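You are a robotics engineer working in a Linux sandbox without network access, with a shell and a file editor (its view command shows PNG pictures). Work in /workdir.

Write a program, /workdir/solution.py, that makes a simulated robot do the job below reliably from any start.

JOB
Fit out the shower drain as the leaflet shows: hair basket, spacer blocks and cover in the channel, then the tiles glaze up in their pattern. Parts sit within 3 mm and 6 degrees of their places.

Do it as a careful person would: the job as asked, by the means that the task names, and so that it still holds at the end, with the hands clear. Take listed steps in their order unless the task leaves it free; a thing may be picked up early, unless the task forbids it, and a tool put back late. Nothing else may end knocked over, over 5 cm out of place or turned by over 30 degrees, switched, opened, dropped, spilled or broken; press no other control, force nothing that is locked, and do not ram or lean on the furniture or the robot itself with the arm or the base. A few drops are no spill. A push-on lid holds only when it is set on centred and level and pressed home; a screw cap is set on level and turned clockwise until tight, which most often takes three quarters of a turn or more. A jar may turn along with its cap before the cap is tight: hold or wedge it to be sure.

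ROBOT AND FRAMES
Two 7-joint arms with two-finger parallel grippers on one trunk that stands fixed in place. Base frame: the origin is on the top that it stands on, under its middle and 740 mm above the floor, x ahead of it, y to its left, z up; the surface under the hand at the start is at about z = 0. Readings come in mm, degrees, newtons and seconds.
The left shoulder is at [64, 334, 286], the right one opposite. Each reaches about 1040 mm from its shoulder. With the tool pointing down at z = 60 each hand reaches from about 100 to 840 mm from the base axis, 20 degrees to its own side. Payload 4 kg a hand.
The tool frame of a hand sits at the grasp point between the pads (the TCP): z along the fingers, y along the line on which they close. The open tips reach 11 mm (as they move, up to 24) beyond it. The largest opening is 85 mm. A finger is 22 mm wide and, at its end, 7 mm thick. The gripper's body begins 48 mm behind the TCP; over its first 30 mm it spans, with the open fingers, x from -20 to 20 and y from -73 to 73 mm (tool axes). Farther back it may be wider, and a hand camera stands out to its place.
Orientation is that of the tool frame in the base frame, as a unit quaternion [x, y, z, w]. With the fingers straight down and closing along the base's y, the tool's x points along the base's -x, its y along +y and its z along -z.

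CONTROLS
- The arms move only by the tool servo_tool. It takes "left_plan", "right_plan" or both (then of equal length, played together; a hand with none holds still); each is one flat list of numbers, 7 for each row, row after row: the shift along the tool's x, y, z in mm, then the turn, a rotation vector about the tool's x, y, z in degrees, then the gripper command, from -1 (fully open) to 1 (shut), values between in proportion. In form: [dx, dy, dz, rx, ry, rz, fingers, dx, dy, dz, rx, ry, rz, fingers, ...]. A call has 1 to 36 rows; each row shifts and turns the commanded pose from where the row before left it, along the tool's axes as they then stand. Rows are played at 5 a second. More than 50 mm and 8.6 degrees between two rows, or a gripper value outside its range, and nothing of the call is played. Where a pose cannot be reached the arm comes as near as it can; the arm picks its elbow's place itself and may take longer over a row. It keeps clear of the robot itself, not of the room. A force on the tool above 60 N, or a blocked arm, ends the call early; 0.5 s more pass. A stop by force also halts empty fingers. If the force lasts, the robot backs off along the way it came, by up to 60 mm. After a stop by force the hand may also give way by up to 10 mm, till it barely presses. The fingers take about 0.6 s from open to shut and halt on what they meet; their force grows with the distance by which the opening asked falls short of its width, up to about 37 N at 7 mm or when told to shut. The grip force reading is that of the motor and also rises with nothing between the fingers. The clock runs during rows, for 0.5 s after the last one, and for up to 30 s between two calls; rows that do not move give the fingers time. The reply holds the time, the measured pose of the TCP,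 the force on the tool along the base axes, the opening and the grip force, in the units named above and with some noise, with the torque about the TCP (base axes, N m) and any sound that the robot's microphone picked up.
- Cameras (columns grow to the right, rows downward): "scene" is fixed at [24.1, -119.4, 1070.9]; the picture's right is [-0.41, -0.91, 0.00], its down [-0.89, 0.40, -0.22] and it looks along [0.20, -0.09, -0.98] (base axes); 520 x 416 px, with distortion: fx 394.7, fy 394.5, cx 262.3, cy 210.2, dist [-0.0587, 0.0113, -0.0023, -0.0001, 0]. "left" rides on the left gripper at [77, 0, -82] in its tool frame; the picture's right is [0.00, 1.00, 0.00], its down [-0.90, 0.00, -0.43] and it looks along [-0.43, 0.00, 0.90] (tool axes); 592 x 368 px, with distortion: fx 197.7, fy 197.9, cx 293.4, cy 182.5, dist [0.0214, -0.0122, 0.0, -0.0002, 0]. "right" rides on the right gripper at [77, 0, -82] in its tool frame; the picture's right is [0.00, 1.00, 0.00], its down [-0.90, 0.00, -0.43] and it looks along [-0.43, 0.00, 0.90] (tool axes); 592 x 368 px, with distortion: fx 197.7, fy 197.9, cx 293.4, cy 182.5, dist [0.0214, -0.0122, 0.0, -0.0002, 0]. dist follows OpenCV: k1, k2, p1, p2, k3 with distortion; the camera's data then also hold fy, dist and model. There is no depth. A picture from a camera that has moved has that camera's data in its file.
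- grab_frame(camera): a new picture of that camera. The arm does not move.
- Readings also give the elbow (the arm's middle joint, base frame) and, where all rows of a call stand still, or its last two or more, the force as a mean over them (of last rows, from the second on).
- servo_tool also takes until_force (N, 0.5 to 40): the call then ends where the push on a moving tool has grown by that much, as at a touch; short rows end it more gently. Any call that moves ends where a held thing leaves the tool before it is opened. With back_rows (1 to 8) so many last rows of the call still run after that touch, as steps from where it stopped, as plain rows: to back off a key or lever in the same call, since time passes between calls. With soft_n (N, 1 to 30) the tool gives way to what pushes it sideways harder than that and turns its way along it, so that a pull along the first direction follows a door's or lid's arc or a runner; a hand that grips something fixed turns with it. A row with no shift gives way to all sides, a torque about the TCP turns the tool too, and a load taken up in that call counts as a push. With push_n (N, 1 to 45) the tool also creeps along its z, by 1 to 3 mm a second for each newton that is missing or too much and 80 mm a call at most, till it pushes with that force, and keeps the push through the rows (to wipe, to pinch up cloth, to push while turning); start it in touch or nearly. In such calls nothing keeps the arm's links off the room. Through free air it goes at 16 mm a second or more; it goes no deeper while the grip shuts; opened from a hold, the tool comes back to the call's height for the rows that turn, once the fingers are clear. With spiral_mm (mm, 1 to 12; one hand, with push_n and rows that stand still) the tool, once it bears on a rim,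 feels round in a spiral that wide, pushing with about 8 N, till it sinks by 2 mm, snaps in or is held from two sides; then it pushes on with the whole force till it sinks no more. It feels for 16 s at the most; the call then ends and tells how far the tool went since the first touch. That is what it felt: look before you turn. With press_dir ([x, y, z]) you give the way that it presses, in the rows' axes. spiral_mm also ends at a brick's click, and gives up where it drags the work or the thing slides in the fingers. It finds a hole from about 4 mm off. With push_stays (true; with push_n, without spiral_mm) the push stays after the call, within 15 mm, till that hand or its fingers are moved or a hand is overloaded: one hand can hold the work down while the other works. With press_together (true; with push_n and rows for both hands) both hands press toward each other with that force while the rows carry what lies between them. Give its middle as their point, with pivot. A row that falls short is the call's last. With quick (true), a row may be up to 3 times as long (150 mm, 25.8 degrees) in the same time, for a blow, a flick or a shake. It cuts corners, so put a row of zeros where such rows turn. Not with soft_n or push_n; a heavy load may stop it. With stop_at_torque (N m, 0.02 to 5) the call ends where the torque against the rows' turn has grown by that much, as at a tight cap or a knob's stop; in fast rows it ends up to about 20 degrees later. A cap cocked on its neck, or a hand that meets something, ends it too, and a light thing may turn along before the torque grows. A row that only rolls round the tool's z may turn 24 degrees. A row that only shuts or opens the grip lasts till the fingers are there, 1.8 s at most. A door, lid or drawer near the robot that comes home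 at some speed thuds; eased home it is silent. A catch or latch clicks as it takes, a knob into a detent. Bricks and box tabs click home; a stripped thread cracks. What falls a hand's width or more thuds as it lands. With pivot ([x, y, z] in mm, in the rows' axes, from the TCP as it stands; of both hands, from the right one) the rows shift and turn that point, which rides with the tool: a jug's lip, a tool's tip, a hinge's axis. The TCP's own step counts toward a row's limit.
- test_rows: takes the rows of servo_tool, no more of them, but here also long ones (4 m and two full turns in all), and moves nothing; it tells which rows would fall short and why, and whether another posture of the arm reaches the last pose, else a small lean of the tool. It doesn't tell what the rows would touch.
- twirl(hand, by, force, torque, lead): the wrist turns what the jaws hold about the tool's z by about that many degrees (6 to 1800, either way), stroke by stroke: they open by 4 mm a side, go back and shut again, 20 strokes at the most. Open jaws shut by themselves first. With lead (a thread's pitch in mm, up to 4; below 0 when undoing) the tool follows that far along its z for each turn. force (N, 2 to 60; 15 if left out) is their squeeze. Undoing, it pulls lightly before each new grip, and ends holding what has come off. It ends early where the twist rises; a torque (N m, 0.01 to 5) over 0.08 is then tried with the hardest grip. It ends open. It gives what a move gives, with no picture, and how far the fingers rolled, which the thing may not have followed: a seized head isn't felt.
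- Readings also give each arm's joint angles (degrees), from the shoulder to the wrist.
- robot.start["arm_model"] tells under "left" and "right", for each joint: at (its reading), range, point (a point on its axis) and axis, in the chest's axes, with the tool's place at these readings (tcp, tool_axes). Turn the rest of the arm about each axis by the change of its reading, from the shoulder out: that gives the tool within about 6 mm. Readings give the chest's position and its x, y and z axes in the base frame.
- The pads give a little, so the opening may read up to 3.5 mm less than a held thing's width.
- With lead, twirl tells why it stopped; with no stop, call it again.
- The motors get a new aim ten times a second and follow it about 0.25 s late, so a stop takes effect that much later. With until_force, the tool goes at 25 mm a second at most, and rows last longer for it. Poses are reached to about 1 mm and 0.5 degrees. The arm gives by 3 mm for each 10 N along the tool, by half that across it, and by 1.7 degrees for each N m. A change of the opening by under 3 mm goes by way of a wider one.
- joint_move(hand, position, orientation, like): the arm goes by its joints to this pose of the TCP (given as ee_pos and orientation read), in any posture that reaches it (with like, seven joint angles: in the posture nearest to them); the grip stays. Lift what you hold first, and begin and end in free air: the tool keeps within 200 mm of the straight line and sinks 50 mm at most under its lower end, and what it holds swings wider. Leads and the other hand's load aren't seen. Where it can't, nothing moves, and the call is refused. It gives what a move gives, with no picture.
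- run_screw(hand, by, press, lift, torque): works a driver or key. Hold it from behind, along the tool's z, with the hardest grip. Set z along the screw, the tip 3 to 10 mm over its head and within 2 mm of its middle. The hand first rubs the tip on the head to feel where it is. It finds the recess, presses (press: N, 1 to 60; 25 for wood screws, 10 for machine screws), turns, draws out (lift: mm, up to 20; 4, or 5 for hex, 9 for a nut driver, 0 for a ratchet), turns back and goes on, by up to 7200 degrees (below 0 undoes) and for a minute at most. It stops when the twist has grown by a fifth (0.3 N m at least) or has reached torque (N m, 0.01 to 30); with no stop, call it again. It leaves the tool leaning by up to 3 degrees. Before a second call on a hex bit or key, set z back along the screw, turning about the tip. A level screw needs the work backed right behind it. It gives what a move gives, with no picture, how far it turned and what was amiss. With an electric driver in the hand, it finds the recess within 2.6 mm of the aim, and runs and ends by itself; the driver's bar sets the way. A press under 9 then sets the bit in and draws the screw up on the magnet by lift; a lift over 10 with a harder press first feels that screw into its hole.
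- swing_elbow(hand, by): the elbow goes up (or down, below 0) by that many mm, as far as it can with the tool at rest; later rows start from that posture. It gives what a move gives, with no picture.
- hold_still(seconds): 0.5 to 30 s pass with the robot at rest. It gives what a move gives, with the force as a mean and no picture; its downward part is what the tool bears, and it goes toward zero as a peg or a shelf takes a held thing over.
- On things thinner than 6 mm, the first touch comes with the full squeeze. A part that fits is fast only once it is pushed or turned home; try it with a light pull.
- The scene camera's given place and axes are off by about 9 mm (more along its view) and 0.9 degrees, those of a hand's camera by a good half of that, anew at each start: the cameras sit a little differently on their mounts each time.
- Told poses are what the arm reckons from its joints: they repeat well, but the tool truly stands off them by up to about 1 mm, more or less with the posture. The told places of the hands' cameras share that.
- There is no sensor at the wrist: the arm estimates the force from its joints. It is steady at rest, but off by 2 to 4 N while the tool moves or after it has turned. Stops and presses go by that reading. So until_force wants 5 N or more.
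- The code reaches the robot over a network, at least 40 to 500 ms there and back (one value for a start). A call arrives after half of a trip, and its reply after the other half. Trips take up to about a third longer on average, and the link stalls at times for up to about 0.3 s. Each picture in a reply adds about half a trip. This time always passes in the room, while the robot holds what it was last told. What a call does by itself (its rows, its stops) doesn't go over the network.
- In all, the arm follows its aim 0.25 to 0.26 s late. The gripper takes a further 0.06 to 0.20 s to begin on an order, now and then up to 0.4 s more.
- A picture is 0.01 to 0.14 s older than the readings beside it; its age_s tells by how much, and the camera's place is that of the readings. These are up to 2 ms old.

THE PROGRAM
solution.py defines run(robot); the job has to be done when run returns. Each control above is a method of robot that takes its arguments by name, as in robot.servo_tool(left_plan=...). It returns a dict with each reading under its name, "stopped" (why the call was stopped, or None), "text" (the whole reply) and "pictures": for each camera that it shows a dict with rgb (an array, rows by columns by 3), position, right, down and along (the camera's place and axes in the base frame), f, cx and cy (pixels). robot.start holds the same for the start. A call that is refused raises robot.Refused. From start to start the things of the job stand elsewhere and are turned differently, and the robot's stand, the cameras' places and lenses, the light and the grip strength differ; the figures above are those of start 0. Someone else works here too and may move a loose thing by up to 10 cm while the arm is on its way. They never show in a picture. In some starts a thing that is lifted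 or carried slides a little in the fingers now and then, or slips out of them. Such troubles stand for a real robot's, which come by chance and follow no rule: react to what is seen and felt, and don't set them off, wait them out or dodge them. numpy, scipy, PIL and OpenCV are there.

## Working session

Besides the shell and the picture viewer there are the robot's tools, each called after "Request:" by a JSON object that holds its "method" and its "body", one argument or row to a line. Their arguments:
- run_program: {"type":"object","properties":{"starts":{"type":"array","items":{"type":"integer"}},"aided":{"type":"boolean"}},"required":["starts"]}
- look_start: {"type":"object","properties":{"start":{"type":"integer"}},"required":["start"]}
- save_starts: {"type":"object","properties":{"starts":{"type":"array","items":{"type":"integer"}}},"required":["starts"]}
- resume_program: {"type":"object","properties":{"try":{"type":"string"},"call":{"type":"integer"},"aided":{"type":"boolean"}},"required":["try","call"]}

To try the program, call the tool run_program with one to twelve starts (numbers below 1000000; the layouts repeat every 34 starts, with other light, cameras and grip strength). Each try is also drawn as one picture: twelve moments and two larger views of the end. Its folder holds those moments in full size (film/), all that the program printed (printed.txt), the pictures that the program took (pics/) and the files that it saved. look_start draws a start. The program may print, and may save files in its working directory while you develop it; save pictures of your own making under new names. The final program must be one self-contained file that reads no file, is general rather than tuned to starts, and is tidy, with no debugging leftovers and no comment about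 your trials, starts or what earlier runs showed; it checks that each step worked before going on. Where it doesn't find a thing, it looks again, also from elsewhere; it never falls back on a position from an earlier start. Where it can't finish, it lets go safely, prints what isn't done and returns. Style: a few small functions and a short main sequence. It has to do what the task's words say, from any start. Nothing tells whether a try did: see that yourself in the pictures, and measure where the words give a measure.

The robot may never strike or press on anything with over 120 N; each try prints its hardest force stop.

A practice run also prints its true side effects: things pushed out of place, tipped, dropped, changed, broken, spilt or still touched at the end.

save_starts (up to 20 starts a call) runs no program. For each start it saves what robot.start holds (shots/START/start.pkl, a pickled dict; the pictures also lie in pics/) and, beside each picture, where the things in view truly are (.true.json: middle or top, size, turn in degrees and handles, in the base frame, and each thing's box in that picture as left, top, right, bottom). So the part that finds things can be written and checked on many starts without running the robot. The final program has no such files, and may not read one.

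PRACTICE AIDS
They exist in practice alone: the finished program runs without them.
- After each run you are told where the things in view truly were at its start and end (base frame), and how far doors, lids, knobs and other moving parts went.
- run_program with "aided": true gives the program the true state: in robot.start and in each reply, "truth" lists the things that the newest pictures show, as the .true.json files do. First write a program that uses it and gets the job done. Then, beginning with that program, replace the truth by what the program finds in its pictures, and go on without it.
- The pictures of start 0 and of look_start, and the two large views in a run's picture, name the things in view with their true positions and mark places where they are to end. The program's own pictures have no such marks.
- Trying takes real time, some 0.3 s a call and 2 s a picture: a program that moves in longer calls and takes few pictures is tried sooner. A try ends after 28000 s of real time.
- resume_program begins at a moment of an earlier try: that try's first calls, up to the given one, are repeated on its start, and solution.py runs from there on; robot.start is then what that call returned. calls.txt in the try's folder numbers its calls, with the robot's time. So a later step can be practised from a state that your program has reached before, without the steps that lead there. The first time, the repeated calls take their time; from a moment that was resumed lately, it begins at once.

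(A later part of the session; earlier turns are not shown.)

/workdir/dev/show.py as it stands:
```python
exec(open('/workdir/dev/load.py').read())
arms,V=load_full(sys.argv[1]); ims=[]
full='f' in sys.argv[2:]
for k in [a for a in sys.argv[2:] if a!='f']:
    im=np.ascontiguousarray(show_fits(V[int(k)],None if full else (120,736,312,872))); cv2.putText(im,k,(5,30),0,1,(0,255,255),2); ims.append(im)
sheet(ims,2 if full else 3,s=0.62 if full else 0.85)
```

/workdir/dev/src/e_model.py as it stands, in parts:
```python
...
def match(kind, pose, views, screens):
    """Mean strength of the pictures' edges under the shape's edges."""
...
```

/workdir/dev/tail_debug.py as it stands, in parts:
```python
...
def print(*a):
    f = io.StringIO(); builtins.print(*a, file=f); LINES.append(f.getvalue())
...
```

```bash
cd /workdir; cat /tmp/t9.txt | sed 's/  */ /g' | cut -c1-190; grep -v '^ *[0-9.]*     [lr] ' runs/011_start32/dbg.txt | sed -n 1,140p | cut -c1-150
```

```text
 0 [ 295. -483.] H:l-31 S:l0>r10 S:DRAG[l24 [-20 -34] 10]>r-17 C:r0 G:r0 G:r17 W:r0 W:r0 B:l-10 B:r0 9.7s
 1 [ 295. -383.] H:r10 S:l0 S:r24 C:r10 G:l-10 G:r0 W:l0 W:r0 B:l0 B:r0 3.3s
 2 [ 295. -383.] H:r10 S:l-10x>l0 S:r17 C:r10 G:l-10 G:r10 W:l0 W:r0 B:l0 B:r0 9.1s
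 3 [ 195. -183.] H:l0 S:DRAG[l16 [-20 -34] 8]>l10 S:l0 C:l0 G:DRAG[r32 [-90 0] 9]>l0 G:l0 W:r0 W:r-24 B:r0 B:l0 16.2s
 4 [ 295. -483.] H:r10 S:r10 S:l10x>r0 C:r0 G:r10 G:r17 W:l17 W:r0 B:l-10 B:r0 2.8s
 5 [ 195. -183.] H:r10 S:l0 S:DRAG[l16 [-30 -51] 7]>l0 C:l0 G:l10 G:r-17 W:r0 W:l0 B:l0 B:l0 10.7s
 6 [ 245. -283.] H:l0 S:l0 S:r10 C:l0 G:l0 G:l0 W:l0 W:l-10 B:l0 B:l-10 0.9s
 7 [ 295. -383.] H:r10 S:l0 S:r24 C:r10 G:l-10 G:r0 W:l0 W:r0 B:l0 B:r0 2.2s
 8 [ 295. -383.] H:l-10 S:l0 S:r17 C:r10 G:l-10 G:r0 W:l-10 W:r0 B:l0 B:r0 0.8s
 9 [ 295. -383.] H:r10 S:l0 S:r17 C:DRAG[r0 [ 17 -10] 9]>r10 G:l-10 G:r0 W:l-10 W:r10 B:l0 B:r10 6.0s
10 [ 195. -383.] H:l-10 S:r31x>l0 S:r10 C:l-31 G:l0 G:l-10 W:l0 W:l-17 B:l0 B:r10 5.8s
11 [ 295. -383.] H:r10 S:l0 S:r17 C:DRAG[r8 [10 17] 10]>l-10 G:l-10 G:r0 W:l0 W:l-24 B:l0 B:r-10 7.0s
12 [ 295. -483.] H:r-10 S:r10 S:r0 C:r0 G:r0 G:r24 W:r0 W:r0 B:l-10 B:r0 2.4s
13 [ 295. -483.] H:r17 S:r24 S:r0 C:r0 G:r0 G:r24 W:l17 W:r0 B:l-10 B:r0 5.1s
14 [ 195. -233.] H:l0 S:l0 S:l0 C:DRAG[l8 [40 0] 8]>l0 G:l0 G:l0 W:r10 W:l-10 B:l0 B:l0 5.5s
15 [ 245. -333.] H:l0 S:l0 S:r24 C:l-10 G:l0 G:l10 W:l10 W:l-10 B:l0 B:r-10 3.3s
16 [ 295. -383.] H:r10 S:l0 S:DRAG[l16 [-20 34] 14]>l0x>r0 C:r10 G:r24 G:l-17 W:l0 W:r0 B:l0 B:r0 7.5s
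17 [ 295. -383.] H:l-10 S:l0 S:r24 C:DRAG[r0 [20 0] 9]>r10 G:l-10 G:r10 W:l0 W:r-10 B:l0 B:r0 8.3s
18 [ 295. -383.] H:r10 S:l0 S:DRAG[l16 [-20 34] 12]>l-24>r0 C:r10 G:l-10 G:l-17 W:l0 W:l-24 B:l0 B:r0 12.3s
19 [ 295. -383.] H:r10 S:l0 S:r0 C:r10 G:l-10 G:r0 W:l0 W:r10 B:l0 B:r0 0.8s
20 [ 245. -433.] H:r10 S:l0 S:l10>r0 C:r10 G:l-10 G:r10 W:l17 W:r10 B:l0 B:r10 2.8s
21 [ 295. -383.] H:l-10 S:l0 S:r38>r0 C:r10 G:l-10 G:r0 W:l0 W:r0 B:r10 B:r0 7.2s
22 [ 295. -383.] H:l-10 S:l0 S:l10>r0 C:r10 G:l-10 G:r0 W:l0 W:r0 B:l0 B:r0 3.5s
23 [ 295. -383.] H:l-10 S:l0 S:r10 C:r10 G:l-10 G:r10 W:l0 W:l-24 B:l0 B:r0 3.1s
24 [ 245. -283.] H:l0 S:l0 S:r10 C:l0 G:l0 G:l0 W:l0 W:l-10 B:l0 B:l-10 1.0s
25 [ 295. -383.] H:l-10 S:l0 S:l10>r0 C:r10 G:l-10 G:DRAG[l8 [ 17 -10] 8]>l-17 W:l0 W:r0 B:l0 B:r0 10.3s
26 [ 295. -483.] H:r0 S:r24 S:l-10>r0 C:r0 G:r0 G:r10 W:l17 W:r0 B:l-10 B:r0 4.8s
27 [ 295. -483.] H:r0 S:r10 S:r24 C:r0 G:r0 G:r0 W:l-17 W:r0 B:l-10 B:r10 2.3s
28 [ 295. -483.] H:r10 S:r10 S:r10x>r10 C:r0 G:r0 G:r0 W:l-17 W:r0 B:l-10 B:l0>r0 10.7s
29 [ 295. -383.] H:l-10 S:l0 S:l-38>r0 C:r10 G:l-10 G:r0 W:l0 W:r10 B:l10 B:r0 7.9s
30 [ 245. -283.] H:l0 S:l0 S:r10 C:l0 G:l-24 G:l0 W:l0 W:l-10 B:l0 B:l-10 0.9s
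31 [ 295. -383.] H:r10 S:l0 S:r0 C:r10 G:l-10 G:r10 W:l0 W:r0 B:l0 B:DRAG[l16 [-90 0] 9]>r0 5.4s
32 [ 295. -383.] H:r10 S:l0 S:l0>r0 C:r10 G:l-10 G:DRAG[l16 [-20 34] 9]>l-17 W:l0 W:r10 B:l0 B:r0 7.2s
33 [ 295. -383.] H:r10 S:l0 S:r10 C:r10 G:l-10 G:r0 W:l0 W:l-24 B:l0 B:r0 3.4s
  67.7 surveyed 11
found leaflet (493.5 235.7 0.0 | 0.3)
found leaflet (478.7 -301.1 0.0 | 0.9)
found channel (295.1 -382.6 0.0 | -90.0)
found cover (422.7 -378.9 0.0 | -88.1)
found hair basket (401.0 41.4 0.0 | -0.1)
found spacer block (179.8 -234.0 0.0 | -4.7)
found spacer block (320.6 -57.5 0.0 | -68.3)
found green tile (435.4 -131.2 0.0 | 3.1)
found green tile (206.6 -434.5 0.0 | 34.5)
found white tile (318.1 25.6 0.0 | 12.7)
found white tile (120.4 -53.5 0.0 | 14.1)
found blue tile (397.7 -62.6 0.0 | -6.3)
found blue tile (344.5 -149.6 0.0 | 34.4)
 134.7  v11,12,13 r channel True (294.6 -383.6 0.0 | -90.0) d [ 0.93 -0.5  -0.01] [0.94 0.75 0.59 0.79 0.89]
 176.4  v14,15,16 l channel True (295.1 -384.3 0.0 | -90.2) d [ 0.72  0.54 -0.21] [0.89 0.79 0.39 0.65 0.76]
 176.4 PLAN hair basket (401.0 41.4 0.0 | -0.1) -> (295.1 -384.3 12.0 | 179.8) right tilt 10 lean 10 cost 1.5 14 True doubt 0
 197.1  v17 r hair basket True (401.5 40.1 0.0 | -120.1) d [ 0.89  1.06 -0.  ] [0.91 0.7  0.75 0.91 0.81]
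 201.1  v18 r hair basket False (401.5 40.1 0.0 | -120.1) d [ 0.  0. -0.] [0.18 0.21 0.14 0.18 0.15]
 201.1 TROUBLE the hair basket is not where it was
 226.5 FOUND hair basket (371.8 82.7 0.0 | -0.1) [0. 0. 1.]
 226.5 PLAN hair basket (371.8 82.7 0.0 | -0.1) -> (295.1 -384.3 12.0 | 179.8) right tilt 0 lean 0 cost 1.8 14 True doubt 1
 236.7  v22 r hair basket True (372.0 83.1 0.0 | -120.1) d [-0.39 -0.02 -0.  ] [0.91 0.7  0.89 0.82 0.92]
 240.7  v23 r hair basket True (371.7 82.4 0.0 | -120.1) d [ 0.72  0.11 -0.  ] [0.81 0.67 0.79 0.82 0.58]
 250.9  v24 held hair basket (294.4 -384.2 99.7 | -179.9)  [0.02 0.   0.  ] b 0.54
 253.6  v25 held hair basket (295.0 -383.8 58.3 | -179.9)  [-0.04  0.    0.  ] b 0.56
 263.3 DOWN hair basket foot 0.5 base moved [ 0.09 -0.39  0.02]
 267.0  v26 r hair basket True (294.3 -383.9 12.0 | -179.9) d [ 0.11 -0.01  0.  ] [ nan  nan  nan  nan 0.92]
 268.4 SEAT hair basket True [0.25 0.14 0.  ] yaw 0.1 tip 0.0
 268.4 PLAN spacer block (179.8 -234.0 0.0 | -4.7) -> (220.0 -10.0 0.0 | 90.0) left tilt 0 lean 0 cost 5.7 22 False doubt 0
 285.6  v27 l spacer block True (179.3 -233.3 0.0 | 175.1) d [ 0.53 -0.6  -0.26] [0.81 0.91 0.85 0.88 0.93]
 289.6  v28 l spacer block True (179.2 -233.4 0.0 | 174.8) d [ 0.06  0.05 -0.28] [0.88 0.85 0.58 0.91 0.93]
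 301.9  v29 held spacer block (222.0 -10.2 99.9 | 89.8)  [ 0.06 -0.    0.  ] b 0.75
 306.2  v30 held spacer block (221.9 -10.3 11.8 | 89.8)  [0.04 0.   0.  ] b 0.70
 311.1 DOWN spacer block foot -0.2 base moved [0. 0. 0.]
 314.8  v31 l spacer block True (222.9 -11.0 0.0 | 89.8) d [-0.3  -0.19 -0.06] [0.88 0.88 0.85 0.85 0.93]
 316.8 PLAN spacer block (222.9 -11.0 0.0 | 89.8) -> (294.8 -495.6 46.0 | 179.8) right tilt 0 lean 0 cost 1.2 22 True doubt 0
 328.5  v32 r spacer block True (222.8 -12.3 0.0 | -90.1) d [ 1.26 -0.07  0.14] [0.88 0.88 0.85 0.85 0.93]
 332.5  v33 r spacer block True (222.8 -12.6 0.0 | -90.0) d [ 0.37 -0.    0.04] [0.88 0.74 0.73 0.85 0.93]
 344.5  v34 held spacer block (294.1 -495.6 99.9 | -179.8)  [-0.08  0.   -0.  ] b 0.82
 346.8  v35 held spacer block (293.7 -494.2 67.7 | 179.8)  [-0.13  0.   -0.  ] b 0.83
 352.9  v36 held spacer block (293.0 -495.1 64.1 | -179.7)  [-0.07  0.   -0.  ] b 0.83
 358.9  v37 held spacer block (292.0 -495.4 63.6 | -179.9)  [-0.09 -0.   -0.  ] b 0.83
 364.9  v38 held spacer block (295.1 -495.0 63.9 | 179.9)  [-0.11  0.   -0.  ] b 0.83
 370.9  v39 held spacer block (293.7 -496.0 63.8 | 179.9)  [-0.13  0.   -0.  ] b 0.83
 376.7 DOWN spacer block foot 0.2 base moved [-0.32 -0.77 -0.09]
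 380.6  v40 r spacer block True (294.3 -492.9 46.0 | -179.5) d [ 0.23 -0.18  0.12] [0.88 0.91 0.88 0.94 0.93]
 382.0 SEAT spacer block True [0.68 1.67 0.  ] yaw 0.5 tip 0.0
 382.0 PLAN spacer block (320.6 -57.5 0.0 | -68.3) -> (293.9 -272.0 46.0 | 179.9) left tilt 0 lean 0 cost 1.1 22 True doubt 0
 391.6  v41 l spacer block True (320.8 -56.8 0.0 | 111.6) d [ 0.54 -0.46 -0.18] [0.75 0.91 0.81 0.91 0.93]
 395.6  v42 l spacer block True (321.2 -56.9 0.0 | 111.4) d [-0.25 -0.29 -0.13] [0.69 0.91 0.81 0.91 0.93]
 406.8  v43 held spacer block (295.4 -272.6 99.5 | 179.7)  [-0.22  0.   -0.  ] b 0.67
 409.1  v44 held spacer block (294.5 -271.8 68.7 | -179.9)  [-0.17  0.   -0.  ] b 0.76
 415.2 DOWN spacer block foot -0.3 base moved [-1.5  -1.11  0.13]
 419.0  v45 l spacer block True (294.1 -271.8 46.0 | -179.9) d [-0.27 -0.6   0.04] [0.88 0.91 0.88 0.94 0.93]
 420.4 SEAT spacer block True [ 0.03 -0.31  0.  ] yaw 0.2 tip 0.0
 420.4 PLAN cover (422.7 -378.9 0.0 | -88.1) -> (294.0 -382.8 60.0 | 89.9) right tilt 10 lean 10 cost 3.4 53 True doubt 0
 434.2  v46 r cover True (422.3 -380.0 0.0 | 91.8) d [-1.08  0.37 -0.02] [0.82 0.45  nan 0.66  nan]
 438.3  v47 r cover True (422.5 -380.0 0.0 | 91.8) d [ 0.02 -0.16 -0.06] [0.94 0.48  nan 0.72  nan]
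 446.4  v48 held cover (294.3 -384.5 100.1 | 90.3)  [-0.5  0.  -0. ] b 0.53
 448.5  v49 held cover (294.2 -383.2 74.2 | 89.9)  [-0.5 -0.   0. ] b 0.48
 453.9 DOWN cover foot 0.3 base moved [0. 0. 0.]
 457.9  v50 r cover True (294.3 -382.9 60.0 | 90.1) d [ 0.49 -0.46  0.2 ] [0.79 0.7   nan 0.74  nan]
 459.0 SEAT cover True [-0.69 -0.22 -0.  ] yaw 0.0 tip 0.0
 487.4  v51,52,53 r cover True (294.6 -383.6 60.0 | 90.1) d [-0.75 -0.21  0.05] [0.64 0.71 0.81 0.86  nan]
 529.0  v54,55,56 l cover True (294.8 -383.6 60.0 | 89.9) d [ 0.01 -0.24 -0.19] [0.66 0.67 0.97 0.86  nan]
 529.0 PLAN green tile (435.4 -131.2 0.0 | 3.1) -> (294.8 -359.1 64.0 | 89.9) left tilt -10 lean 10 cost 2.1 45 True doubt 0
 536.2  v57 l green tile True (435.3 -130.7 0.0 | -177.4) d [ 0.04 -0.53 -0.56] [0.79 0.75 0.92 0.86  nan]
 540.2  v58 l green tile True (435.2 -130.6 0.0 | -177.0) d [ 0.17 -0.11  0.46] [0.89 0.82 0.9  0.75  nan]
 551.2  v59 held green tile (294.5 -359.1 99.7 | 90.1)  [-0.29 -0.    0.  ] b 0.62
 552.8  v60 held green tile (295.1 -358.2 80.0 | 90.1)  [-0.28  0.    0.  ] b 0.76
 558.0 DOWN green tile foot -0.3 base moved [ 1.2  -0.19  0.07]
 561.7  v61 l green tile True (295.4 -357.8 64.0 | 90.3) d [ 0.29 -0.3   0.58] [0.79 0.89 0.93 0.75  nan]
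 562.7 SEAT green tile True [ 0.12 -0.41  0.  ] yaw 0.3 tip 0.0
 562.7 PLAN green tile (206.6 -434.5 0.0 | 34.5) -> (186.6 -399.8 0.0 | 34.5) left tilt -14 lean 16 cost 9.0 0 False doubt 0
 570.9  v62 l green tile True (206.0 -434.5 0.0 | 33.4) d [-0.5   0.37 -1.08] [0.89 0.64 0.68 0.86  nan]
 575.1  v63 l green tile True (206.1 -434.3 0.0 | 33.7) d [0.17 0.08 0.35] [0.87  nan 0.84 0.72  nan]
 583.0  v64 l green tile True (188.7 -403.2 0.0 | 34.5) d [ 0.2  -4.39  0.77] [0.79 0.64 0.75 0.46  nan]
 584.0 PLAN green tile (188.7 -403.2 0.0 | 34.5) -> (295.0 -406.9 64.0 | 90.0) left tilt -17 lean 17 cost 3.5 45 True doubt 0
 592.5  v65 l green tile True (188.5 -404.2 0.0 | 33.1) d [-0.79 -0.71 -1.4 ] [0.86 0.82 0.86 0.93  nan]
 596.5  v66 l green tile True (188.2 -403.5 0.0 | 33.2) d [0.17 0.8  0.13] [0.93 0.75 0.62 0.86  nan]
 606.3  v67 held green tile (294.8 -408.3 100.7 | 89.6)  [ 0.06 -0.    0.  ] b 0.83
 608.1  v68 held green tile (294.9 -407.0 80.2 | 90.1)  [ 0.06 -0.   -0.  ] b 0.58
 613.4 DOWN green tile foot 0.3 base moved [ 1.   -0.36 -0.01]
 617.1  v69 l green tile True (296.0 -407.8 64.0 | 90.5) d [-0.07 -0.35  0.45] [0.93 0.89 0.86 0.82  nan]
 618.1 SEAT green tile True [-0.65 -0.94  0.  ] yaw 0.6 tip 0.0
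 618.1 PLAN white tile (318.1 25.6 0.0 | 12.7) -> (295.3 -309.1 64.0 | 89.9) left tilt 0 lean 0 cost 1.3 45 True doubt 0
 624.7  v70 l white tile True (318.2 26.4 0.0 | 102.6) d [ 0.7  -0.24 -0.05] [0.89 0.93 0.8  0.89  nan]
 628.7  v71 l white tile True (318.5 25.9 0.0 | 102.4) d [-0.49 -0.23 -0.16] [0.93 0.93 0.86 0.93  nan]
 638.9  v72 held white tile (294.7 -310.0 100.1 | 89.7)  [ 0.39 -0.    0.  ] b 0.65
 640.5  v73 held white tile (295.1 -309.5 79.9 | 90.2)  [0.3 0.  0. ] b 0.77
 645.4 DOWN white tile foot -0.3 base moved [0.41 0.04 0.04]
 649.1  v74 l white tile True (295.6 -309.1 64.0 | 90.0) d [ 0.56 -0.11  0.37] [0.93 0.93 0.93 0.86  nan]
 650.1 SEAT white tile True [ 0.62 -0.8   0.  ] yaw 0.1 tip 0.0
 650.1 PLAN white tile (120.4 -53.5 0.0 | 14.1) -> (294.7 -456.7 64.0 | 90.0) right tilt 10 lean 10 cost 2.4 45 True doubt 0
 663.6  v75 r white tile True (120.6 -53.8 0.0 | -166.4) d [-0.08  0.3  -0.49] [0.93 0.93 0.92 0.93  nan]
 667.6  v76 r white tile True (120.9 -53.5 0.0 | -166.1) d [-0.41 -0.14  0.32] [0.93 0.93 0.9  0.93  nan]
 680.0  v77 held white tile (294.1 -456.9 100.5 | 90.3)  [ 0.64  0.   -0.  ] b 0.49
 681.7  v78 held white tile (294.9 -457.1 80.3 | 89.9)  [ 0.13 -0.   -0.  ] b 0.78
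 687.0 DOWN white tile foot -0.1 base moved [ 0.36  0.34 -0.01]
 691.0  v79 r white tile True (295.3 -456.8 64.0 | 90.1) d [-0.02 -0.12  0.06] [0.93 0.89 0.89 0.86  nan]
 692.0 SEAT white tile True [-0.06 -0.97  0.  ] yaw -0.0 tip 0.0
 692.0 PLAN blue tile (397.7 -62.6 0.0 | -6.3) -> (294.0 -260.8 64.0 | 90.1) left tilt 0 lean 0 cost 1.3 45 True doubt 0
 699.7  v80 l blue tile True (398.4 -62.4 0.0 | 83.6) d [ 0.23 -0.66 -0.02] [0.89 0.82 0.84 0.93  nan]
 703.7  v81 l blue tile True (398.6 -62.2 0.0 | 84.2) d [ 0.25 -0.19  0.58] [0.93 0.86 0.84 0.82  nan]
 711.9  v82 held blue tile (294.5 -261.4 99.3 | 89.8)  [-0.16  0.   -0.  ] b 0.70
 713.4  v83 held blue tile (295.0 -260.8 80.8 | 89.8)  [-0.16  0.   -0.  ] b 0.74
 720.4  v84 held blue tile (294.2 -265.0 78.1 | 89.9) SLID [-3.42  1.7  -8.14] b 0.64
 727.3  v85 held blue tile (295.1 -256.4 80.4 | 89.7)  [0.25 0.   0.  ] b 0.55
 734.1  v86 held blue tile (295.3 -264.9 79.6 | 90.2) SLID [ -2.45   2.1  -26.21] b 0.54
 741.7  v87 held blue tile (293.3 -257.1 80.9 | 90.1) SLID [ 1.18  0.67 -5.21] b 0.84
 748.8 TROUBLE the blue tile does not go down into its place
 748.8 DOWN blue tile foot 13.1 base moved [ 0.31 -0.01  0.08]
 789.2 FOUND blue tile (398.6 -61.4 0.0 | -5.8) [0. 0. 1.]
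 789.2 PLAN blue tile (398.6 -61.4 0.0 | -5.8) -> (294.8 -260.8 64.0 | 90.0) left tilt 0 lean 0 cost 1.6 45 True doubt 1
 803.5  v91 l blue tile True (398.0 -61.6 0.0 | 173.7) d [ 0.57  0.23 -0.5 ] [0.89 0.89 0.9  0.86  nan]
 807.5  v92 l blue tile True (398.4 -61.3 0.0 | 174.5) d [-0.34 -0.32  0.74] [0.82 0.68 0.92 0.86  nan]
 817.7  v93 held blue tile (295.1 -261.1 99.8 | 90.0)  [-0.07  0.    0.  ] b 0.75
 819.3  v94 held blue tile (294.6 -263.3 80.2 | 90.0) SLID [ -1.98  -0.21 -24.97] b 0.50
 827.1  v95 held blue tile (294.0 -258.2 81.5 | 89.9)  [ 0.47 -0.    0.  ] b 0.71
 834.4  v96 held blue tile (294.5 -263.0 79.5 | 90.0) SLID [ -2.75   2.12 -24.98] b 0.60
 841.8  v97 held blue tile (295.6 -259.0 80.1 | 90.2) SLID [  2.03   0.63 -10.6 ] b 0.64
 848.6  v98 held blue tile (293.1 -266.5 85.1 | 89.8) SLID [ -4.51   6.54 -10.78] b 0.55
 855.6 TROUBLE the blue tile does not go down into its place
 855.6 DOWN blue tile foot 12.4 base moved [-0.48  0.04  0.04]
 898.9 FOUND blue tile (398.7 -61.0 0.0 | -5.9) [0. 0. 1.]
 898.9 PLAN blue tile (398.7 -61.0 0.0 | -5.9) -> (294.8 -261.6 64.0 | 90.0) left tilt 0 lean 0 cost 1.8 45 True doubt 2
 917.9  v102 l blue tile True (398.5 -61.7 0.0 | -96.1) d [ 0.64 -0.13 -0.14] [0.89 0.89 0.84 0.89  nan]
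 921.9  v103 l blue tile True (398.4 -61.3 0.0 | -95.7) d [-0.34 -0.08  0.39] [0.93 0.82 0.62 0.86  nan]
 936.7  v104 held blue tile (295.5 -261.4 99.8 | 90.0)  [ 0.02 -0.   -0.  ] b 0.75
 938.3  v105 held blue tile (294.7 -261.0 80.8 | 89.5)  [ 0.07 -0.   -0.  ] b 0.77
 945.0  v106 held blue tile (295.3 -266.4 81.4 | 89.8) SLID [-5.72  4.7  -4.84] b 0.51
 952.7  v107 held blue tile (295.2 -251.9 76.9 | 89.7) SLID [ 1.29  2.61 -9.94] b 0.64
 959.9  v108 held blue tile (295.7 -265.6 81.9 | 89.8) SLID [ -2.46   5.63 -13.98] b 0.75
 966.5  v109 held blue tile (294.2 -256.1 78.8 | 89.8) SLID [  2.12   2.5  -12.98] b 0.78
 972.8 TROUBLE the blue tile does not go down into its place
 972.8 DOWN blue tile foot 12.9 base moved [ 0.54 -0.1  -0.13]
1026.7 FOUND blue tile (398.1 -61.0 0.0 | -6.2) [0. 0. 1.]
1026.7 PLAN blue tile (398.1 -61.0 0.0 | -6.2) -> (295.3 -260.6 64.0 | -90.2) left tilt 0 lean 0 cost 2.3 45 True doubt 3
1035.0  v113 l blue tile True (399.2 -60.8 0.0 | -5.8) d [1.15 0.3  0.38] [0.93 0.86 0.92 0.75  nan]
```

```bash
cd /workdir && awk '$1>=700 && $1<=750' runs/011_start32/dbg.txt | cut -c1-200; python3 dev/show.py 011_start32 82 83 84 85 86 94
```

```text
 703.7     l ok  [398.  -62.7  48.8] miss [-0.26 -0.62 -0.18] op 55.3 F [ 0.4 -0.1  0.9]  G
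 703.7  v81 l blue tile True (398.6 -62.2 0.0 | 84.2) d [ 0.25 -0.19  0.58] [0.93 0.86 0.84 0.82  nan]
 705.1     l ok  [398.2 -61.7  35.6] miss [-0.64 -0.13 -0.58] op 55.3 F [ 0.   0.2 -0.4]  G
 706.3     l ok  [398.2 -62.5  26.8] miss [-1.02 -0.45 -0.77] op 55.3 F [-0.1 -1.3 -0.4]  G
 707.6     l ok  [398.2 -62.5  27.1] miss [-1.02 -0.45 -0.47] op 45.2 F [-0.5 -1.2  0.2]  
 709.6     l ok  [397.6 -62.9 127.8] miss [-0.6  -0.4   0.14] op 45.2 F [ 1.2 -1.9 -0.5]  
 711.9  v82 held blue tile (294.5 -261.4 99.3 | 89.8)  [-0.16  0.   -0.  ] b 0.70
 713.4     l ok  [ 295.  -261.   107.9] miss [-0.27 -0.12 -0.4 ] op 44.8 F [ 1.7 -0.2  1.5]  G
 713.4  v83 held blue tile (295.0 -260.8 80.8 | 89.8)  [-0.16  0.   -0.  ] b 0.74
 715.0     l ok  [ 295.  -261.2  101.8] miss [-0.07 -0.31 -0.2 ] op 44.8 F [ 1.1 -1.3  1.7]  
 716.0     l ok  [ 295.9 -260.6   98.8] miss [ 1.02  0.1  -0.5 ] op 44.8 F [ 0.  -1.8  1.7]  
 717.1     l ok  [ 294.  -260.5   97.8] miss [0.22 0.61 0.2 ] op 44.8 F [ 0.6 -1.   0.4]  
 719.2     l NO  [ 294.8 -262.    94. ] miss [ 0.22 -0.39  5.11] op 44.8 F [2.  0.6 0.5] stopped in row 7 (left hand): the force on the tool changed by as much as was asked; the c G
 720.4     l ok  [ 294.1 -261.9  103.5] miss [-0.7  0.1 -0.5] op 44.8 F [ 1.9  0.8 -1.9]  
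 720.4  v84 held blue tile (294.2 -265.0 78.1 | 89.9) SLID [-3.42  1.7  -8.14] b 0.64
 722.3     l ok  [ 294.5 -252.1  100.3] miss [-1.    0.71  0.58] op 44.8 F [ 0.2 -0.4 -2.2]  
 723.3     l ok  [ 295.5 -253.2   98.2] miss [-0.31  0.3   2.06] op 44.8 F [-0.5  0.9  2.8]  
 724.3     l NO  [ 295.7 -253.6   98.2] miss [ 0.59 -0.51  5.55] op 44.8 F [0.3 1.6 7.9]  
 726.1     l NO  [ 295.2 -253.3   95.9] miss [ 0.4  -0.51  9.19] op 44.8 F [-0.4 -1.4 -0.1] stopped in row 6 (left hand): the force on the tool changed by as much as was asked; the c G
 727.3     l ok  [ 295.1 -253.   107.3] miss [-0.1  0.3  1.4] op 44.8 F [-1.6 -0.4 -0.2]  
 727.3  v85 held blue tile (295.1 -256.4 80.4 | 89.7)  [0.25 0.   0.  ] b 0.55
 729.3     l ok  [ 295.1 -262.7   99.8] miss [ 0.2   0.2  -0.37] op 44.8 F [ 0.5 -0.4  1.4]  
 730.1     l ok  [ 294.5 -262.8  100.2] miss [-0.11  0.21  0.73] op 44.8 F [-0.1 -0.7  1.5]  
 731.1     l ok  [ 295.  -263.4   96.4] miss [ 0.09 -0.37  0.03] op 44.8 F [ 0.1 -0.2  1. ]  
 733.0     l NO  [ 294.7 -263.5   94.8] miss [-0.02 -1.06  5.72] op 44.8 F [-0.2  0.  -0.3] stopped in row 6 (left hand): the force on the tool changed by as much as was asked; the c G
 734.1     l ok  [ 295.3 -262.7  104.6] miss [ 0.6  0.8 -0.2] op 44.8 F [-1.5  0.6 -2.2]  
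 734.1  v86 held blue tile (295.3 -264.9 79.6 | 90.2) SLID [ -2.45   2.1  -26.21] b 0.54
 736.9     l ok  [ 293.3 -248.5   96.6] miss [0.4  0.03 0.07] op 44.8 F [-1.2 -1.4 -2.3]  
 737.9     l ok  [ 293.4 -248.5   95.9] miss [ 0.3  -0.57  2.47] op 44.8 F [-0.5 -2.7  1.1]  
 739.1     l NO  [ 293.6 -248.6   95.6] miss [ 0.4  -1.28  6.56] op 44.8 F [-1.3 -1.2  5.4]  
 740.5     l NO  [ 293.5 -247.6   95.1] miss [-0.   0.3 11.6] op 44.8 F [ 0.5 -0.8  0.9] stopped in row 4 (left hand): the force on the tool changed by as much as was asked; the c G
 741.7     l ok  [ 293.3 -247.   105.4] miss [-0.2  0.6  0.3] op 44.8 F [-0.1  1.1  0. ]  
 741.7  v87 held blue tile (293.3 -257.1 80.9 | 90.1) SLID [ 1.18  0.67 -5.21] b 0.84
 744.0     l ok  [ 296.2 -260.1  100.4] miss [-0.1   0.3  -0.07] op 44.8 F [0.1 0.3 0.4]  
 744.8     l ok  [ 296.5 -259.5   98.9] miss [0.3  0.75 0.38] op 44.8 F [1.  0.9 0.1]  
 745.8     l ok  [ 296.1 -260.    95.9] miss [ 0.3   0.7  -0.19] op 44.8 F [1.8 0.8 0.2]  
 747.6     l NO  [ 296.  -260.7   94.5] miss [ 0.19 -0.06  5.86] op 44.8 F [-0.2  0.3  0.9] stopped in row 6 (left hand): the force on the tool changed by as much as was asked; the c G
 748.8     l ok  [ 295.8 -260.   104.1] miss [-0.2  0.7 -0.4] op 44.8 F [-2.   1.9 -0.3]  
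 748.8 TROUBLE the blue tile does not go down into its place
 748.8 DOWN blue tile foot 13.1 base moved [ 0.31 -0.01  0.08]
 749.8     l ok  [ 295.1 -259.3  127. ] miss [-0.7   0.7  -0.65] op 44.8 F [-0.9  0.8 -0.9]  
```

View /workdir/dev/v.png

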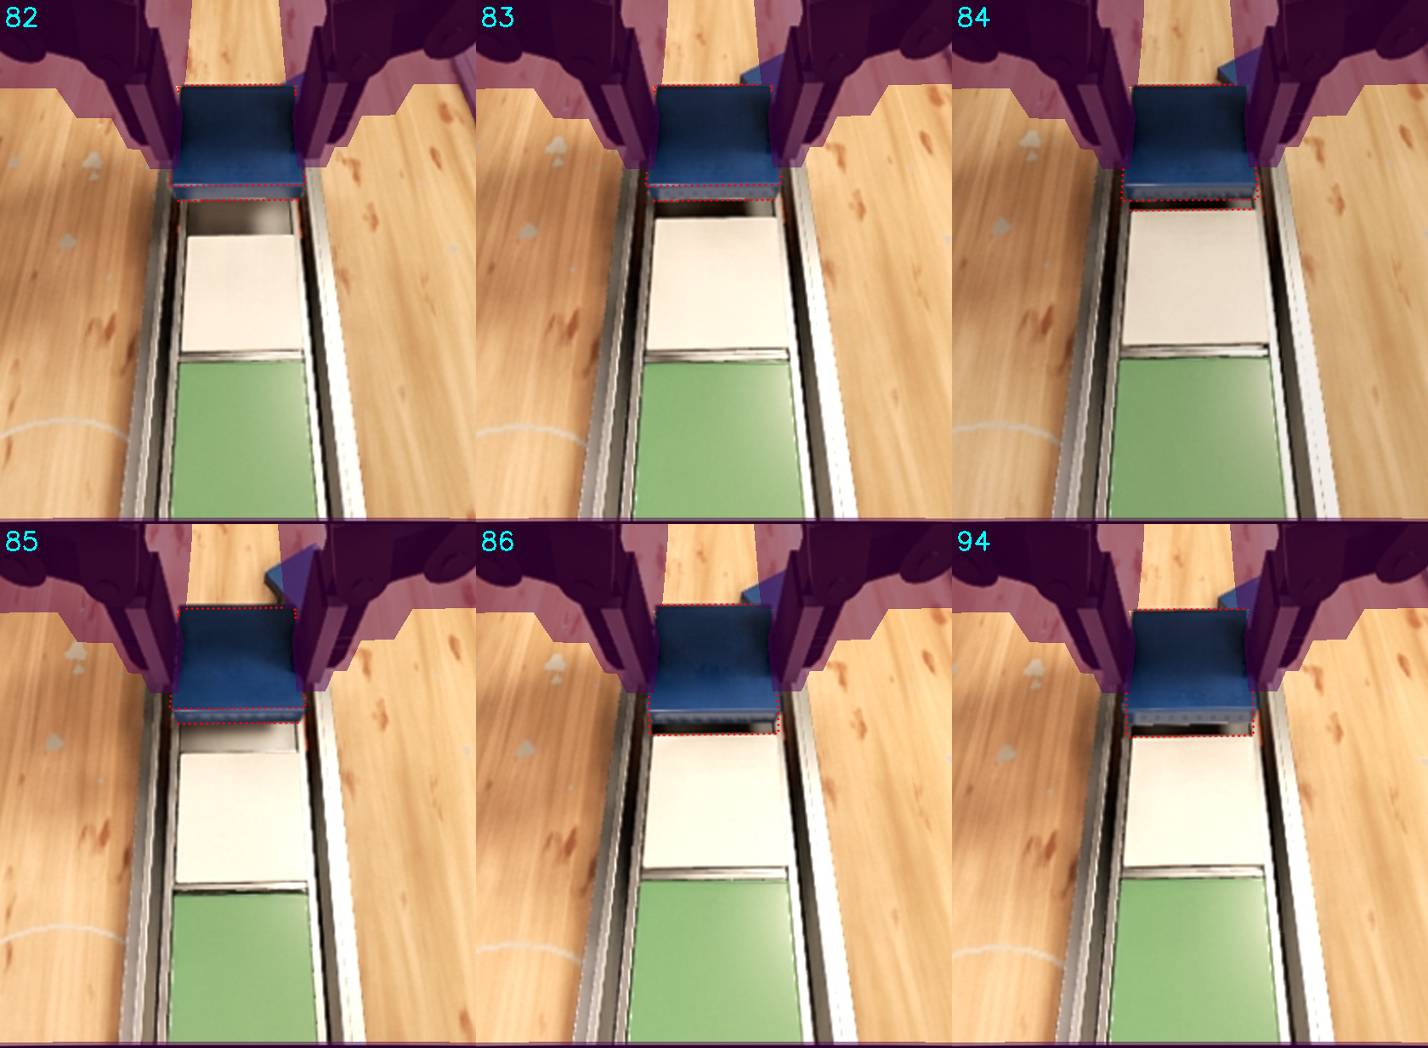

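```bash
cd /workdir && cat > dev/t28.py <<'EOF'
import re,glob,numpy as np
np.set_printoptions(precision=2,suppress=True,linewidth=200)
rows=[]
for f in glob.glob('runs/011_*/dbg.txt'):
    prev=None
    for l in open(f):
        m=re.match(r'\s*([\d.]+)     ([lr]) (ok |NO ) \[(.*?)\] miss \[(.*?)\] op ([\d.]+) F \[(.*?)\](.*)',l)
        if not m: continue
        t,h,ok=float(m[1]),m[2],m[3]=='ok '; p=np.array(m[4].split(),float); ms=np.array(m[5].split(),float); g='G' in m[8][-3:]
        cur=(t,h,ok,p,ms,g)
        if prev and prev[1]==h and prev[2] and t-prev[0]<2.6:
            da=(p-ms)-(prev[3]-prev[4])
            if -13<da[2]<-1 and np.abs(da[:2]).max()<2.5 and abs(prev[4][2])<1.2:
                base=np.array([60,330 if h=='l' else -330]); r=p[:2]-base; r/=np.linalg.norm(r); R=np.array([r,[-r[1],r[0]]])
                rows.append((*R@prev[4][:2],*R@da[:2],*R@ms[:2],da[2],g,ok,h=='l'))
        prev=cur
D=np.array(rows,float); print(len(D))
for name,sel in (('plain',D[:,7]==0),('guarded',D[:,7]==1)):
  for k,ax in enumerate(('radial','tangential')):
    d=D[sel]; A=np.c_[d[:,k],d[:,2+k],np.ones(len(d))]; c=np.linalg.lstsq(A,d[:,4+k],rcond=None)[0]
    print(name,ax,len(d),'miss mean %.2f sd %.2f; steer err sd %.2f; regress'%(d[:,4+k].mean(),d[:,4+k].std(),(d[:,4+k]-d[:,k]).std()),c,'resid %.2f'%(d[:,4+k]-A@c).std())
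    s=abs(d[:,2+k])<0.25; print('    small change',s.sum(),'sd of change in miss %.2f'%(d[s,4+k]-d[s,k]).std(), 'sd miss %.2f'%d[s,4+k].std())
EOF
python3 dev/t28.py; grep -n "DOWN\|TROUBLE\|FOUND" runs/011_start{8,19,17,31}/dbg.txt | cut -d: -f1,3- | sed 's/runs.011_start//; s/.dbg.txt//' | awk '{k=$1; n[k]++; if(n[k]<=16) print}' | cut -c1-110
```

```text
925
plain radial 597 miss mean -0.12 sd 0.54; steer err sd 0.42; regress [0.76 0.07 0.01] resid 0.40
    small change 239 sd of change in miss 0.40 sd miss 0.50
plain tangential 597 miss mean -0.03 sd 0.45; steer err sd 0.42; regress [0.61 0.07 0.  ] resid 0.37
    small change 236 sd of change in miss 0.34 sd miss 0.43
guarded radial 328 miss mean 0.04 sd 0.58; steer err sd 0.40; regress [ 0.74 -0.11  0.12] resid 0.38
    small change 153 sd of change in miss 0.34 sd miss 0.47
guarded tangential 328 miss mean 0.02 sd 0.53; steer err sd 0.39; regress [ 0.77 -0.1   0.03] resid 0.38
    small change 147 sd of change in miss 0.32 sd miss 0.49
8: 201.9 TROUBLE the way to the place of the hair basket is blocked
8: 201.9 DOWN hair basket foot 57.4 base moved [-0.62  0.12 -0.05]
8: 241.4 FOUND hair basket (59.3 -103.6 0.0 | -0.1) [0. 0. 1.]
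8: 315.0 TROUBLE the hair basket does not go down into its place
8: 315.0 DOWN hair basket foot 41.5 base moved [-1.18 -0.07 -0.06]
8: 357.8 FOUND hair basket (58.4 -103.0 0.0 | -0.1) [0. 0. 1.]
8: 396.9 DOWN hair basket foot -0.0 base moved [0.22 0.3  0.08]
8: 472.0 DOWN spacer block foot -0.0 base moved [-0.15 -0.92 -0.06]
8: 510.7 DOWN spacer block foot -0.1 base moved [-0.93 -1.2  -0.01]
8: 560.3 DOWN cover foot 0.5 base moved [ 0.  0. -0.]
8: 669.2 DOWN green tile foot -0.1 base moved [ 0.61 -0.07  0.04]
8: 736.6 TROUBLE the green tile does not go down into its place
8: 736.6 DOWN green tile foot 13.5 base moved [ 0.6   0.69 -0.01]
8: 789.1 FOUND green tile (340.0 -85.1 0.0 | -16.5) [0. 0. 1.]
8: 830.2 DOWN green tile foot 0.2 base moved [ 0.32  1.31 -0.35]
8: 868.5 DOWN white tile foot -0.1 base moved [ 0.8   0.96 -0.22]
8:1039.4 TROUBLE the blue tile does not go down into its place
8:1039.4 DOWN blue tile foot 10.9 base moved [-1.22  0.77 -0.19]
8:1082.9 FOUND blue tile (286.6 48.3 0.0 | 19.5) [0. 0. 1.]
8:1146.3 TROUBLE the blue tile does not go down into its place
8:1146.3 DOWN blue tile foot 16.0 base moved [-0.24 -0.34 -0.04]
8:1190.1 FOUND blue tile (286.6 49.0 0.0 | 19.9) [0. 0. 1.]
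8:1249.8 TROUBLE the blue tile does not go down into its place
8:1249.8 DOWN blue tile foot 17.7 base moved [-0.31  1.13  0.04]
8:1296.4 FOUND blue tile (286.5 49.3 0.0 | 19.6) [0. 0. 1.]
8:1353.6 TROUBLE the blue tile does not go down into its place
8:1353.6 DOWN blue tile foot 14.0 base moved [-0.27 -0.6   0.06]
8:1398.1 FOUND blue tile (286.4 49.2 0.0 | 19.5) [0. 0. 1.]
8:1461.5 TROUBLE the blue tile does not go down into its place
8:1461.5 DOWN blue tile foot 13.3 base moved [-0.37  1.18 -0.35]
8:1504.6 FOUND blue tile (286.5 49.3 0.0 | 19.6) [0. 0. 1.]
8:1567.8 TROUBLE the blue tile does not go down into its place
8:1567.8 DOWN blue tile foot 12.2 base moved [-1.39 -0.12  0.06]
8:1610.3 FOUND blue tile (285.6 48.9 0.0 | 21.1) [0. 0. 1.]
8:1675.0 TROUBLE the blue tile does not go down into its place
8:1675.0 DOWN blue tile foot 5.9 base moved [-2.37 -0.11  0.03]
8:1717.3 FOUND blue tile (285.2 49.2 0.0 | 22.6) [0. 0. 1.]
8:1781.1 TROUBLE the blue tile does not go down into its place
8:1781.1 DOWN blue tile foot 14.5 base moved [ 0.04  2.43 -0.17]
8:1835.6 FOUND blue tile (285.3 49.8 0.0 | 22.0) [0. 0. 1.]
8:1893.0 TROUBLE the blue tile does not go down into its place
8:1893.0 DOWN blue tile foot 13.9 base moved [-0.07  1.28 -0.16]
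8:1937.9 FOUND blue tile (285.6 50.1 0.0 | 20.9) [0. 0. 1.]
8:1998.1 TROUBLE the blue tile does not go down into its place
8:1998.1 DOWN blue tile foot 15.7 base moved [-1.46 -0.44 -0.06]
8:2045.3 FOUND blue tile (286.0 49.7 0.0 | 20.8) [0. 0. 1.]
8:2045.3 TROUBLE the blue tile does not sit in its place
19: 222.4 DOWN hair basket foot -0.1 base moved [-1.04 -0.82 -0.07]
19: 270.6 DOWN spacer block foot 0.2 base moved [ 0.  0. -0.]
19: 338.9 DOWN spacer block foot 0.1 base moved [-0.22 -1.04 -0.07]
19: 376.9 DOWN spacer block foot 0.0 base moved [ 0.66 -1.03 -0.02]
19: 424.2 DOWN cover foot 0.3 base moved [-0.  0. -0.]
19: 542.5 DOWN green tile foot 0.1 base moved [0.78 0.3  0.03]
19: 576.4 DOWN green tile foot 0.2 base moved [0.65 0.07 0.  ]
19: 616.5 DOWN white tile foot -0.0 base moved [-0.2  -0.03 -0.02]
19: 655.2 DOWN white tile foot -0.1 base moved [1.27 0.45 0.07]
19: 690.0 DOWN blue tile foot -0.1 base moved [-0.08  0.24  0.06]
19: 756.5 TROUBLE the blue tile does not go down into its place
19: 756.5 DOWN blue tile foot 12.3 base moved [-0.97  0.24  0.05]
19: 795.0 FOUND blue tile (308.8 39.9 0.0 | 24.4) [0. 0. 1.]
19: 853.4 TROUBLE the blue tile does not go down into its place
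19: 853.4 DOWN blue tile foot 18.3 base moved [-0.54  1.36  0.1 ]
19: 892.1 FOUND blue tile (292.9 -243.5 71.2 | -2.0) [-0.02 -0.17  0.99]
19:1008.8 TROUBLE the blue tile is not in the fingers
19:1067.4 FOUND blue tile (308.7 41.5 -0.3 | 26.3) [-0.02 -0.    1.  ]
19:1133.0 TROUBLE the blue tile does not go down into its place
19:1133.0 DOWN blue tile foot 10.3 base moved [-1.24  1.62  0.09]
19:1175.4 FOUND blue tile (307.4 39.5 0.0 | 25.2) [0. 0. 1.]
19:1193.4 TROUBLE the blue tile is not where it was
19:1220.4 FOUND blue tile (292.2 -239.7 72.4 | -2.4) [-0.02 -0.18  0.98]
19:1237.7 TROUBLE the blue tile is not in the fingers
19:1297.6 FOUND blue tile (233.6 20.7 0.0 | 25.0) [0. 0. 1.]
19:1360.2 TROUBLE the blue tile does not go down into its place
19:1360.2 DOWN blue tile foot 14.8 base moved [0.12 1.8  0.18]
19:1405.1 FOUND blue tile (233.4 22.1 0.0 | 24.8) [0. 0. 1.]
19:1466.2 TROUBLE the blue tile does not go down into its place
19:1466.2 DOWN blue tile foot 14.5 base moved [-0.77  1.73  0.15]
19:1511.7 FOUND blue tile (233.1 22.9 0.0 | 24.9) [0. 0. 1.]
19:1511.7 TROUBLE the blue tile does not sit in its place
17: 222.9 DOWN hair basket foot -0.2 base moved [-0.05  0.16 -0.02]
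17: 298.3 DOWN spacer block foot 0.0 base moved [ 0.02 -0.44 -0.05]
17: 340.1 DOWN spacer block foot -0.1 base moved [0.56 0.1  0.01]
17: 406.8 DOWN cover foot 0.5 base moved [0. 0. 0.]
17: 519.3 DOWN green tile foot -0.4 base moved [ 1.42 -0.36 -0.15]
17: 582.8 DOWN green tile foot 1.4 base moved [ 0.57 -0.12 -0.01]
17: 631.0 DOWN white tile foot -0.1 base moved [ 0.49  0.5  -0.25]
17: 684.6 TROUBLE the white tile does not go down into its place
17: 684.6 DOWN white tile foot 14.1 base moved [-0.65  0.61 -0.23]
17: 721.3 FOUND white tile (294.8 -308.8 64.0 | 89.8) [0. 0. 1.]
17: 748.7 DOWN white tile foot 0.2 base moved [ 1.27  0.48 -0.22]
17: 793.8 DOWN white tile foot 0.4 base moved [ 0.61  0.92 -0.26]
17: 870.0 TROUBLE the blue tile does not go down into its place
17: 870.0 DOWN blue tile foot 19.6 base moved [ 0.04  0.48 -0.19]
17: 920.0 FOUND blue tile (430.1 -83.4 0.0 | -31.2) [0. 0. 1.]
17: 990.1 TROUBLE the blue tile does not go down into its place
17:1041.5 FOUND blue tile (430.9 -83.0 0.0 | -30.5) [0. 0. 1.]
17:1121.3 TROUBLE the blue tile does not go down into its place
17:1121.3 DOWN blue tile foot 13.7 base moved [ 0.13  0.64 -0.25]
17:1180.0 FOUND blue tile (429.6 -83.4 0.0 | -31.1) [0. 0. 1.]
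17:1266.3 TROUBLE the blue tile does not go down into its place
17:1266.3 DOWN blue tile foot 15.3 base moved [ 0.81  1.6  -0.23]
17:1329.0 FOUND blue tile (430.3 -83.6 0.0 | -30.7) [0. 0. 1.]
17:1354.8 TROUBLE the blue tile is not where it was
17:1395.1 FOUND blue tile (406.9 -160.5 0.0 | -30.7) [0. 0. 1.]
17:1474.1 TROUBLE the blue tile does not go down into its place
17:1474.1 DOWN blue tile foot 15.1 base moved [-0.   -0.73 -0.02]
17:1524.9 FOUND blue tile (406.8 -160.9 0.0 | -31.0) [0. 0. 1.]
17:1568.2 DOWN blue tile foot 0.1 base moved [-0.93  2.1  -0.06]
17:1590.5 TROUBLE the blue tile is not where it was
17:1620.2 FOUND blue tile (509.2 -29.9 0.0 | 3.6) [0. 0. 1.]
17:1694.9 TROUBLE the blue tile does not go down into its place
17:1694.9 DOWN blue tile foot 13.0 base moved [-0.9   1.73  0.05]
17:1746.4 FOUND blue tile (509.6 -29.1 0.0 | 3.6) [0. 0. 1.]
17:1766.5 TROUBLE the blue tile is not where it was
17:1796.1 FOUND blue tile (509.6 -29.3 0.0 | 3.3) [0. 0. 1.]
17:1866.7 TROUBLE the blue tile does not go down into its place
17:1866.7 DOWN blue tile foot 13.6 base moved [-0.2  -1.05  0.2 ]
17:1916.7 FOUND blue tile (509.2 -29.4 0.0 | 4.1) [0. 0. 1.]
17:1981.9 TROUBLE the blue tile does not go down into its place
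17:1981.9 DOWN blue tile foot 10.1 base moved [ 0.26  0.6  -0.23]
17:2031.9 FOUND blue tile (509.8 -29.3 0.0 | 3.6) [0. 0. 1.]
17:2102.3 TROUBLE the blue tile does not go down into its place
17:2102.3 DOWN blue tile foot 14.1 base moved [-0.26  1.15 -0.07]
17:2150.9 FOUND blue tile (510.3 -29.4 0.0 | 3.4) [0. 0. 1.]
17:2224.5 TROUBLE the blue tile does not go down into its place
17:2224.5 DOWN blue tile foot 13.8 base moved [ 1.87  1.05 -0.1 ]
17:2276.4 FOUND blue tile (511.8 -30.7 0.0 | 3.1) [0. 0. 1.]
17:2345.5 TROUBLE the blue tile does not go down into its place
17:2345.5 DOWN blue tile foot 14.4 base moved [ 1.95  1.26 -0.04]
17:2393.7 FOUND blue tile (511.9 -30.1 0.0 | 3.2) [0. 0. 1.]
17:2461.9 TROUBLE the blue tile does not go down into its place
17:2461.9 DOWN blue tile foot 14.2 base moved [-0.03  0.74 -0.14]
17:2510.4 FOUND blue tile (513.6 -29.0 0.0 | 2.9) [0. 0. 1.]
17:2582.2 TROUBLE the blue tile does not go down into its place
17:2582.2 DOWN blue tile foot 13.5 base moved [-1.31  1.07 -0.03]
17:2633.7 FOUND blue tile (515.0 -29.8 0.0 | 2.5) [0. 0. 1.]
17:2633.7 TROUBLE the blue tile does not sit in its place
31: 224.1 DOWN hair basket foot -0.1 base moved [ 0.35 -0.65 -0.05]
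31: 290.9 DOWN spacer block foot -0.0 base moved [-0.06 -0.83 -0.08]
31: 334.5 DOWN spacer block foot -0.2 base moved [-0.79 -0.76 -0.  ]
31: 376.1 DOWN cover foot 0.2 base moved [0. 0. 0.]
31: 488.0 DOWN green tile foot -0.1 base moved [ 0.88 -0.39 -0.03]
31: 529.6 DOWN green tile foot 0.3 base moved [0.36 0.62 0.1 ]
31: 565.9 DOWN white tile foot -0.0 base moved [-0.48 -0.    0.06]
31: 607.1 DOWN white tile foot -0.0 base moved [ 0.94  0.27 -0.03]
31: 646.9 DOWN blue tile foot 0.2 base moved [ 0.47 -0.11  0.01]
31: 721.7 DOWN blue tile foot -0.1 base moved [ 0.37 -0.02 -0.04]
31: 725.7 TROUBLE the blue tile is not seen where it was put
31: 754.1 FOUND blue tile (294.9 -506.3 64.0 | 89.9) [0. 0. 1.]
31: 815.5 FOUND blue tile (295.3 -506.3 64.0 | 89.9) [0. 0. 1.]
```

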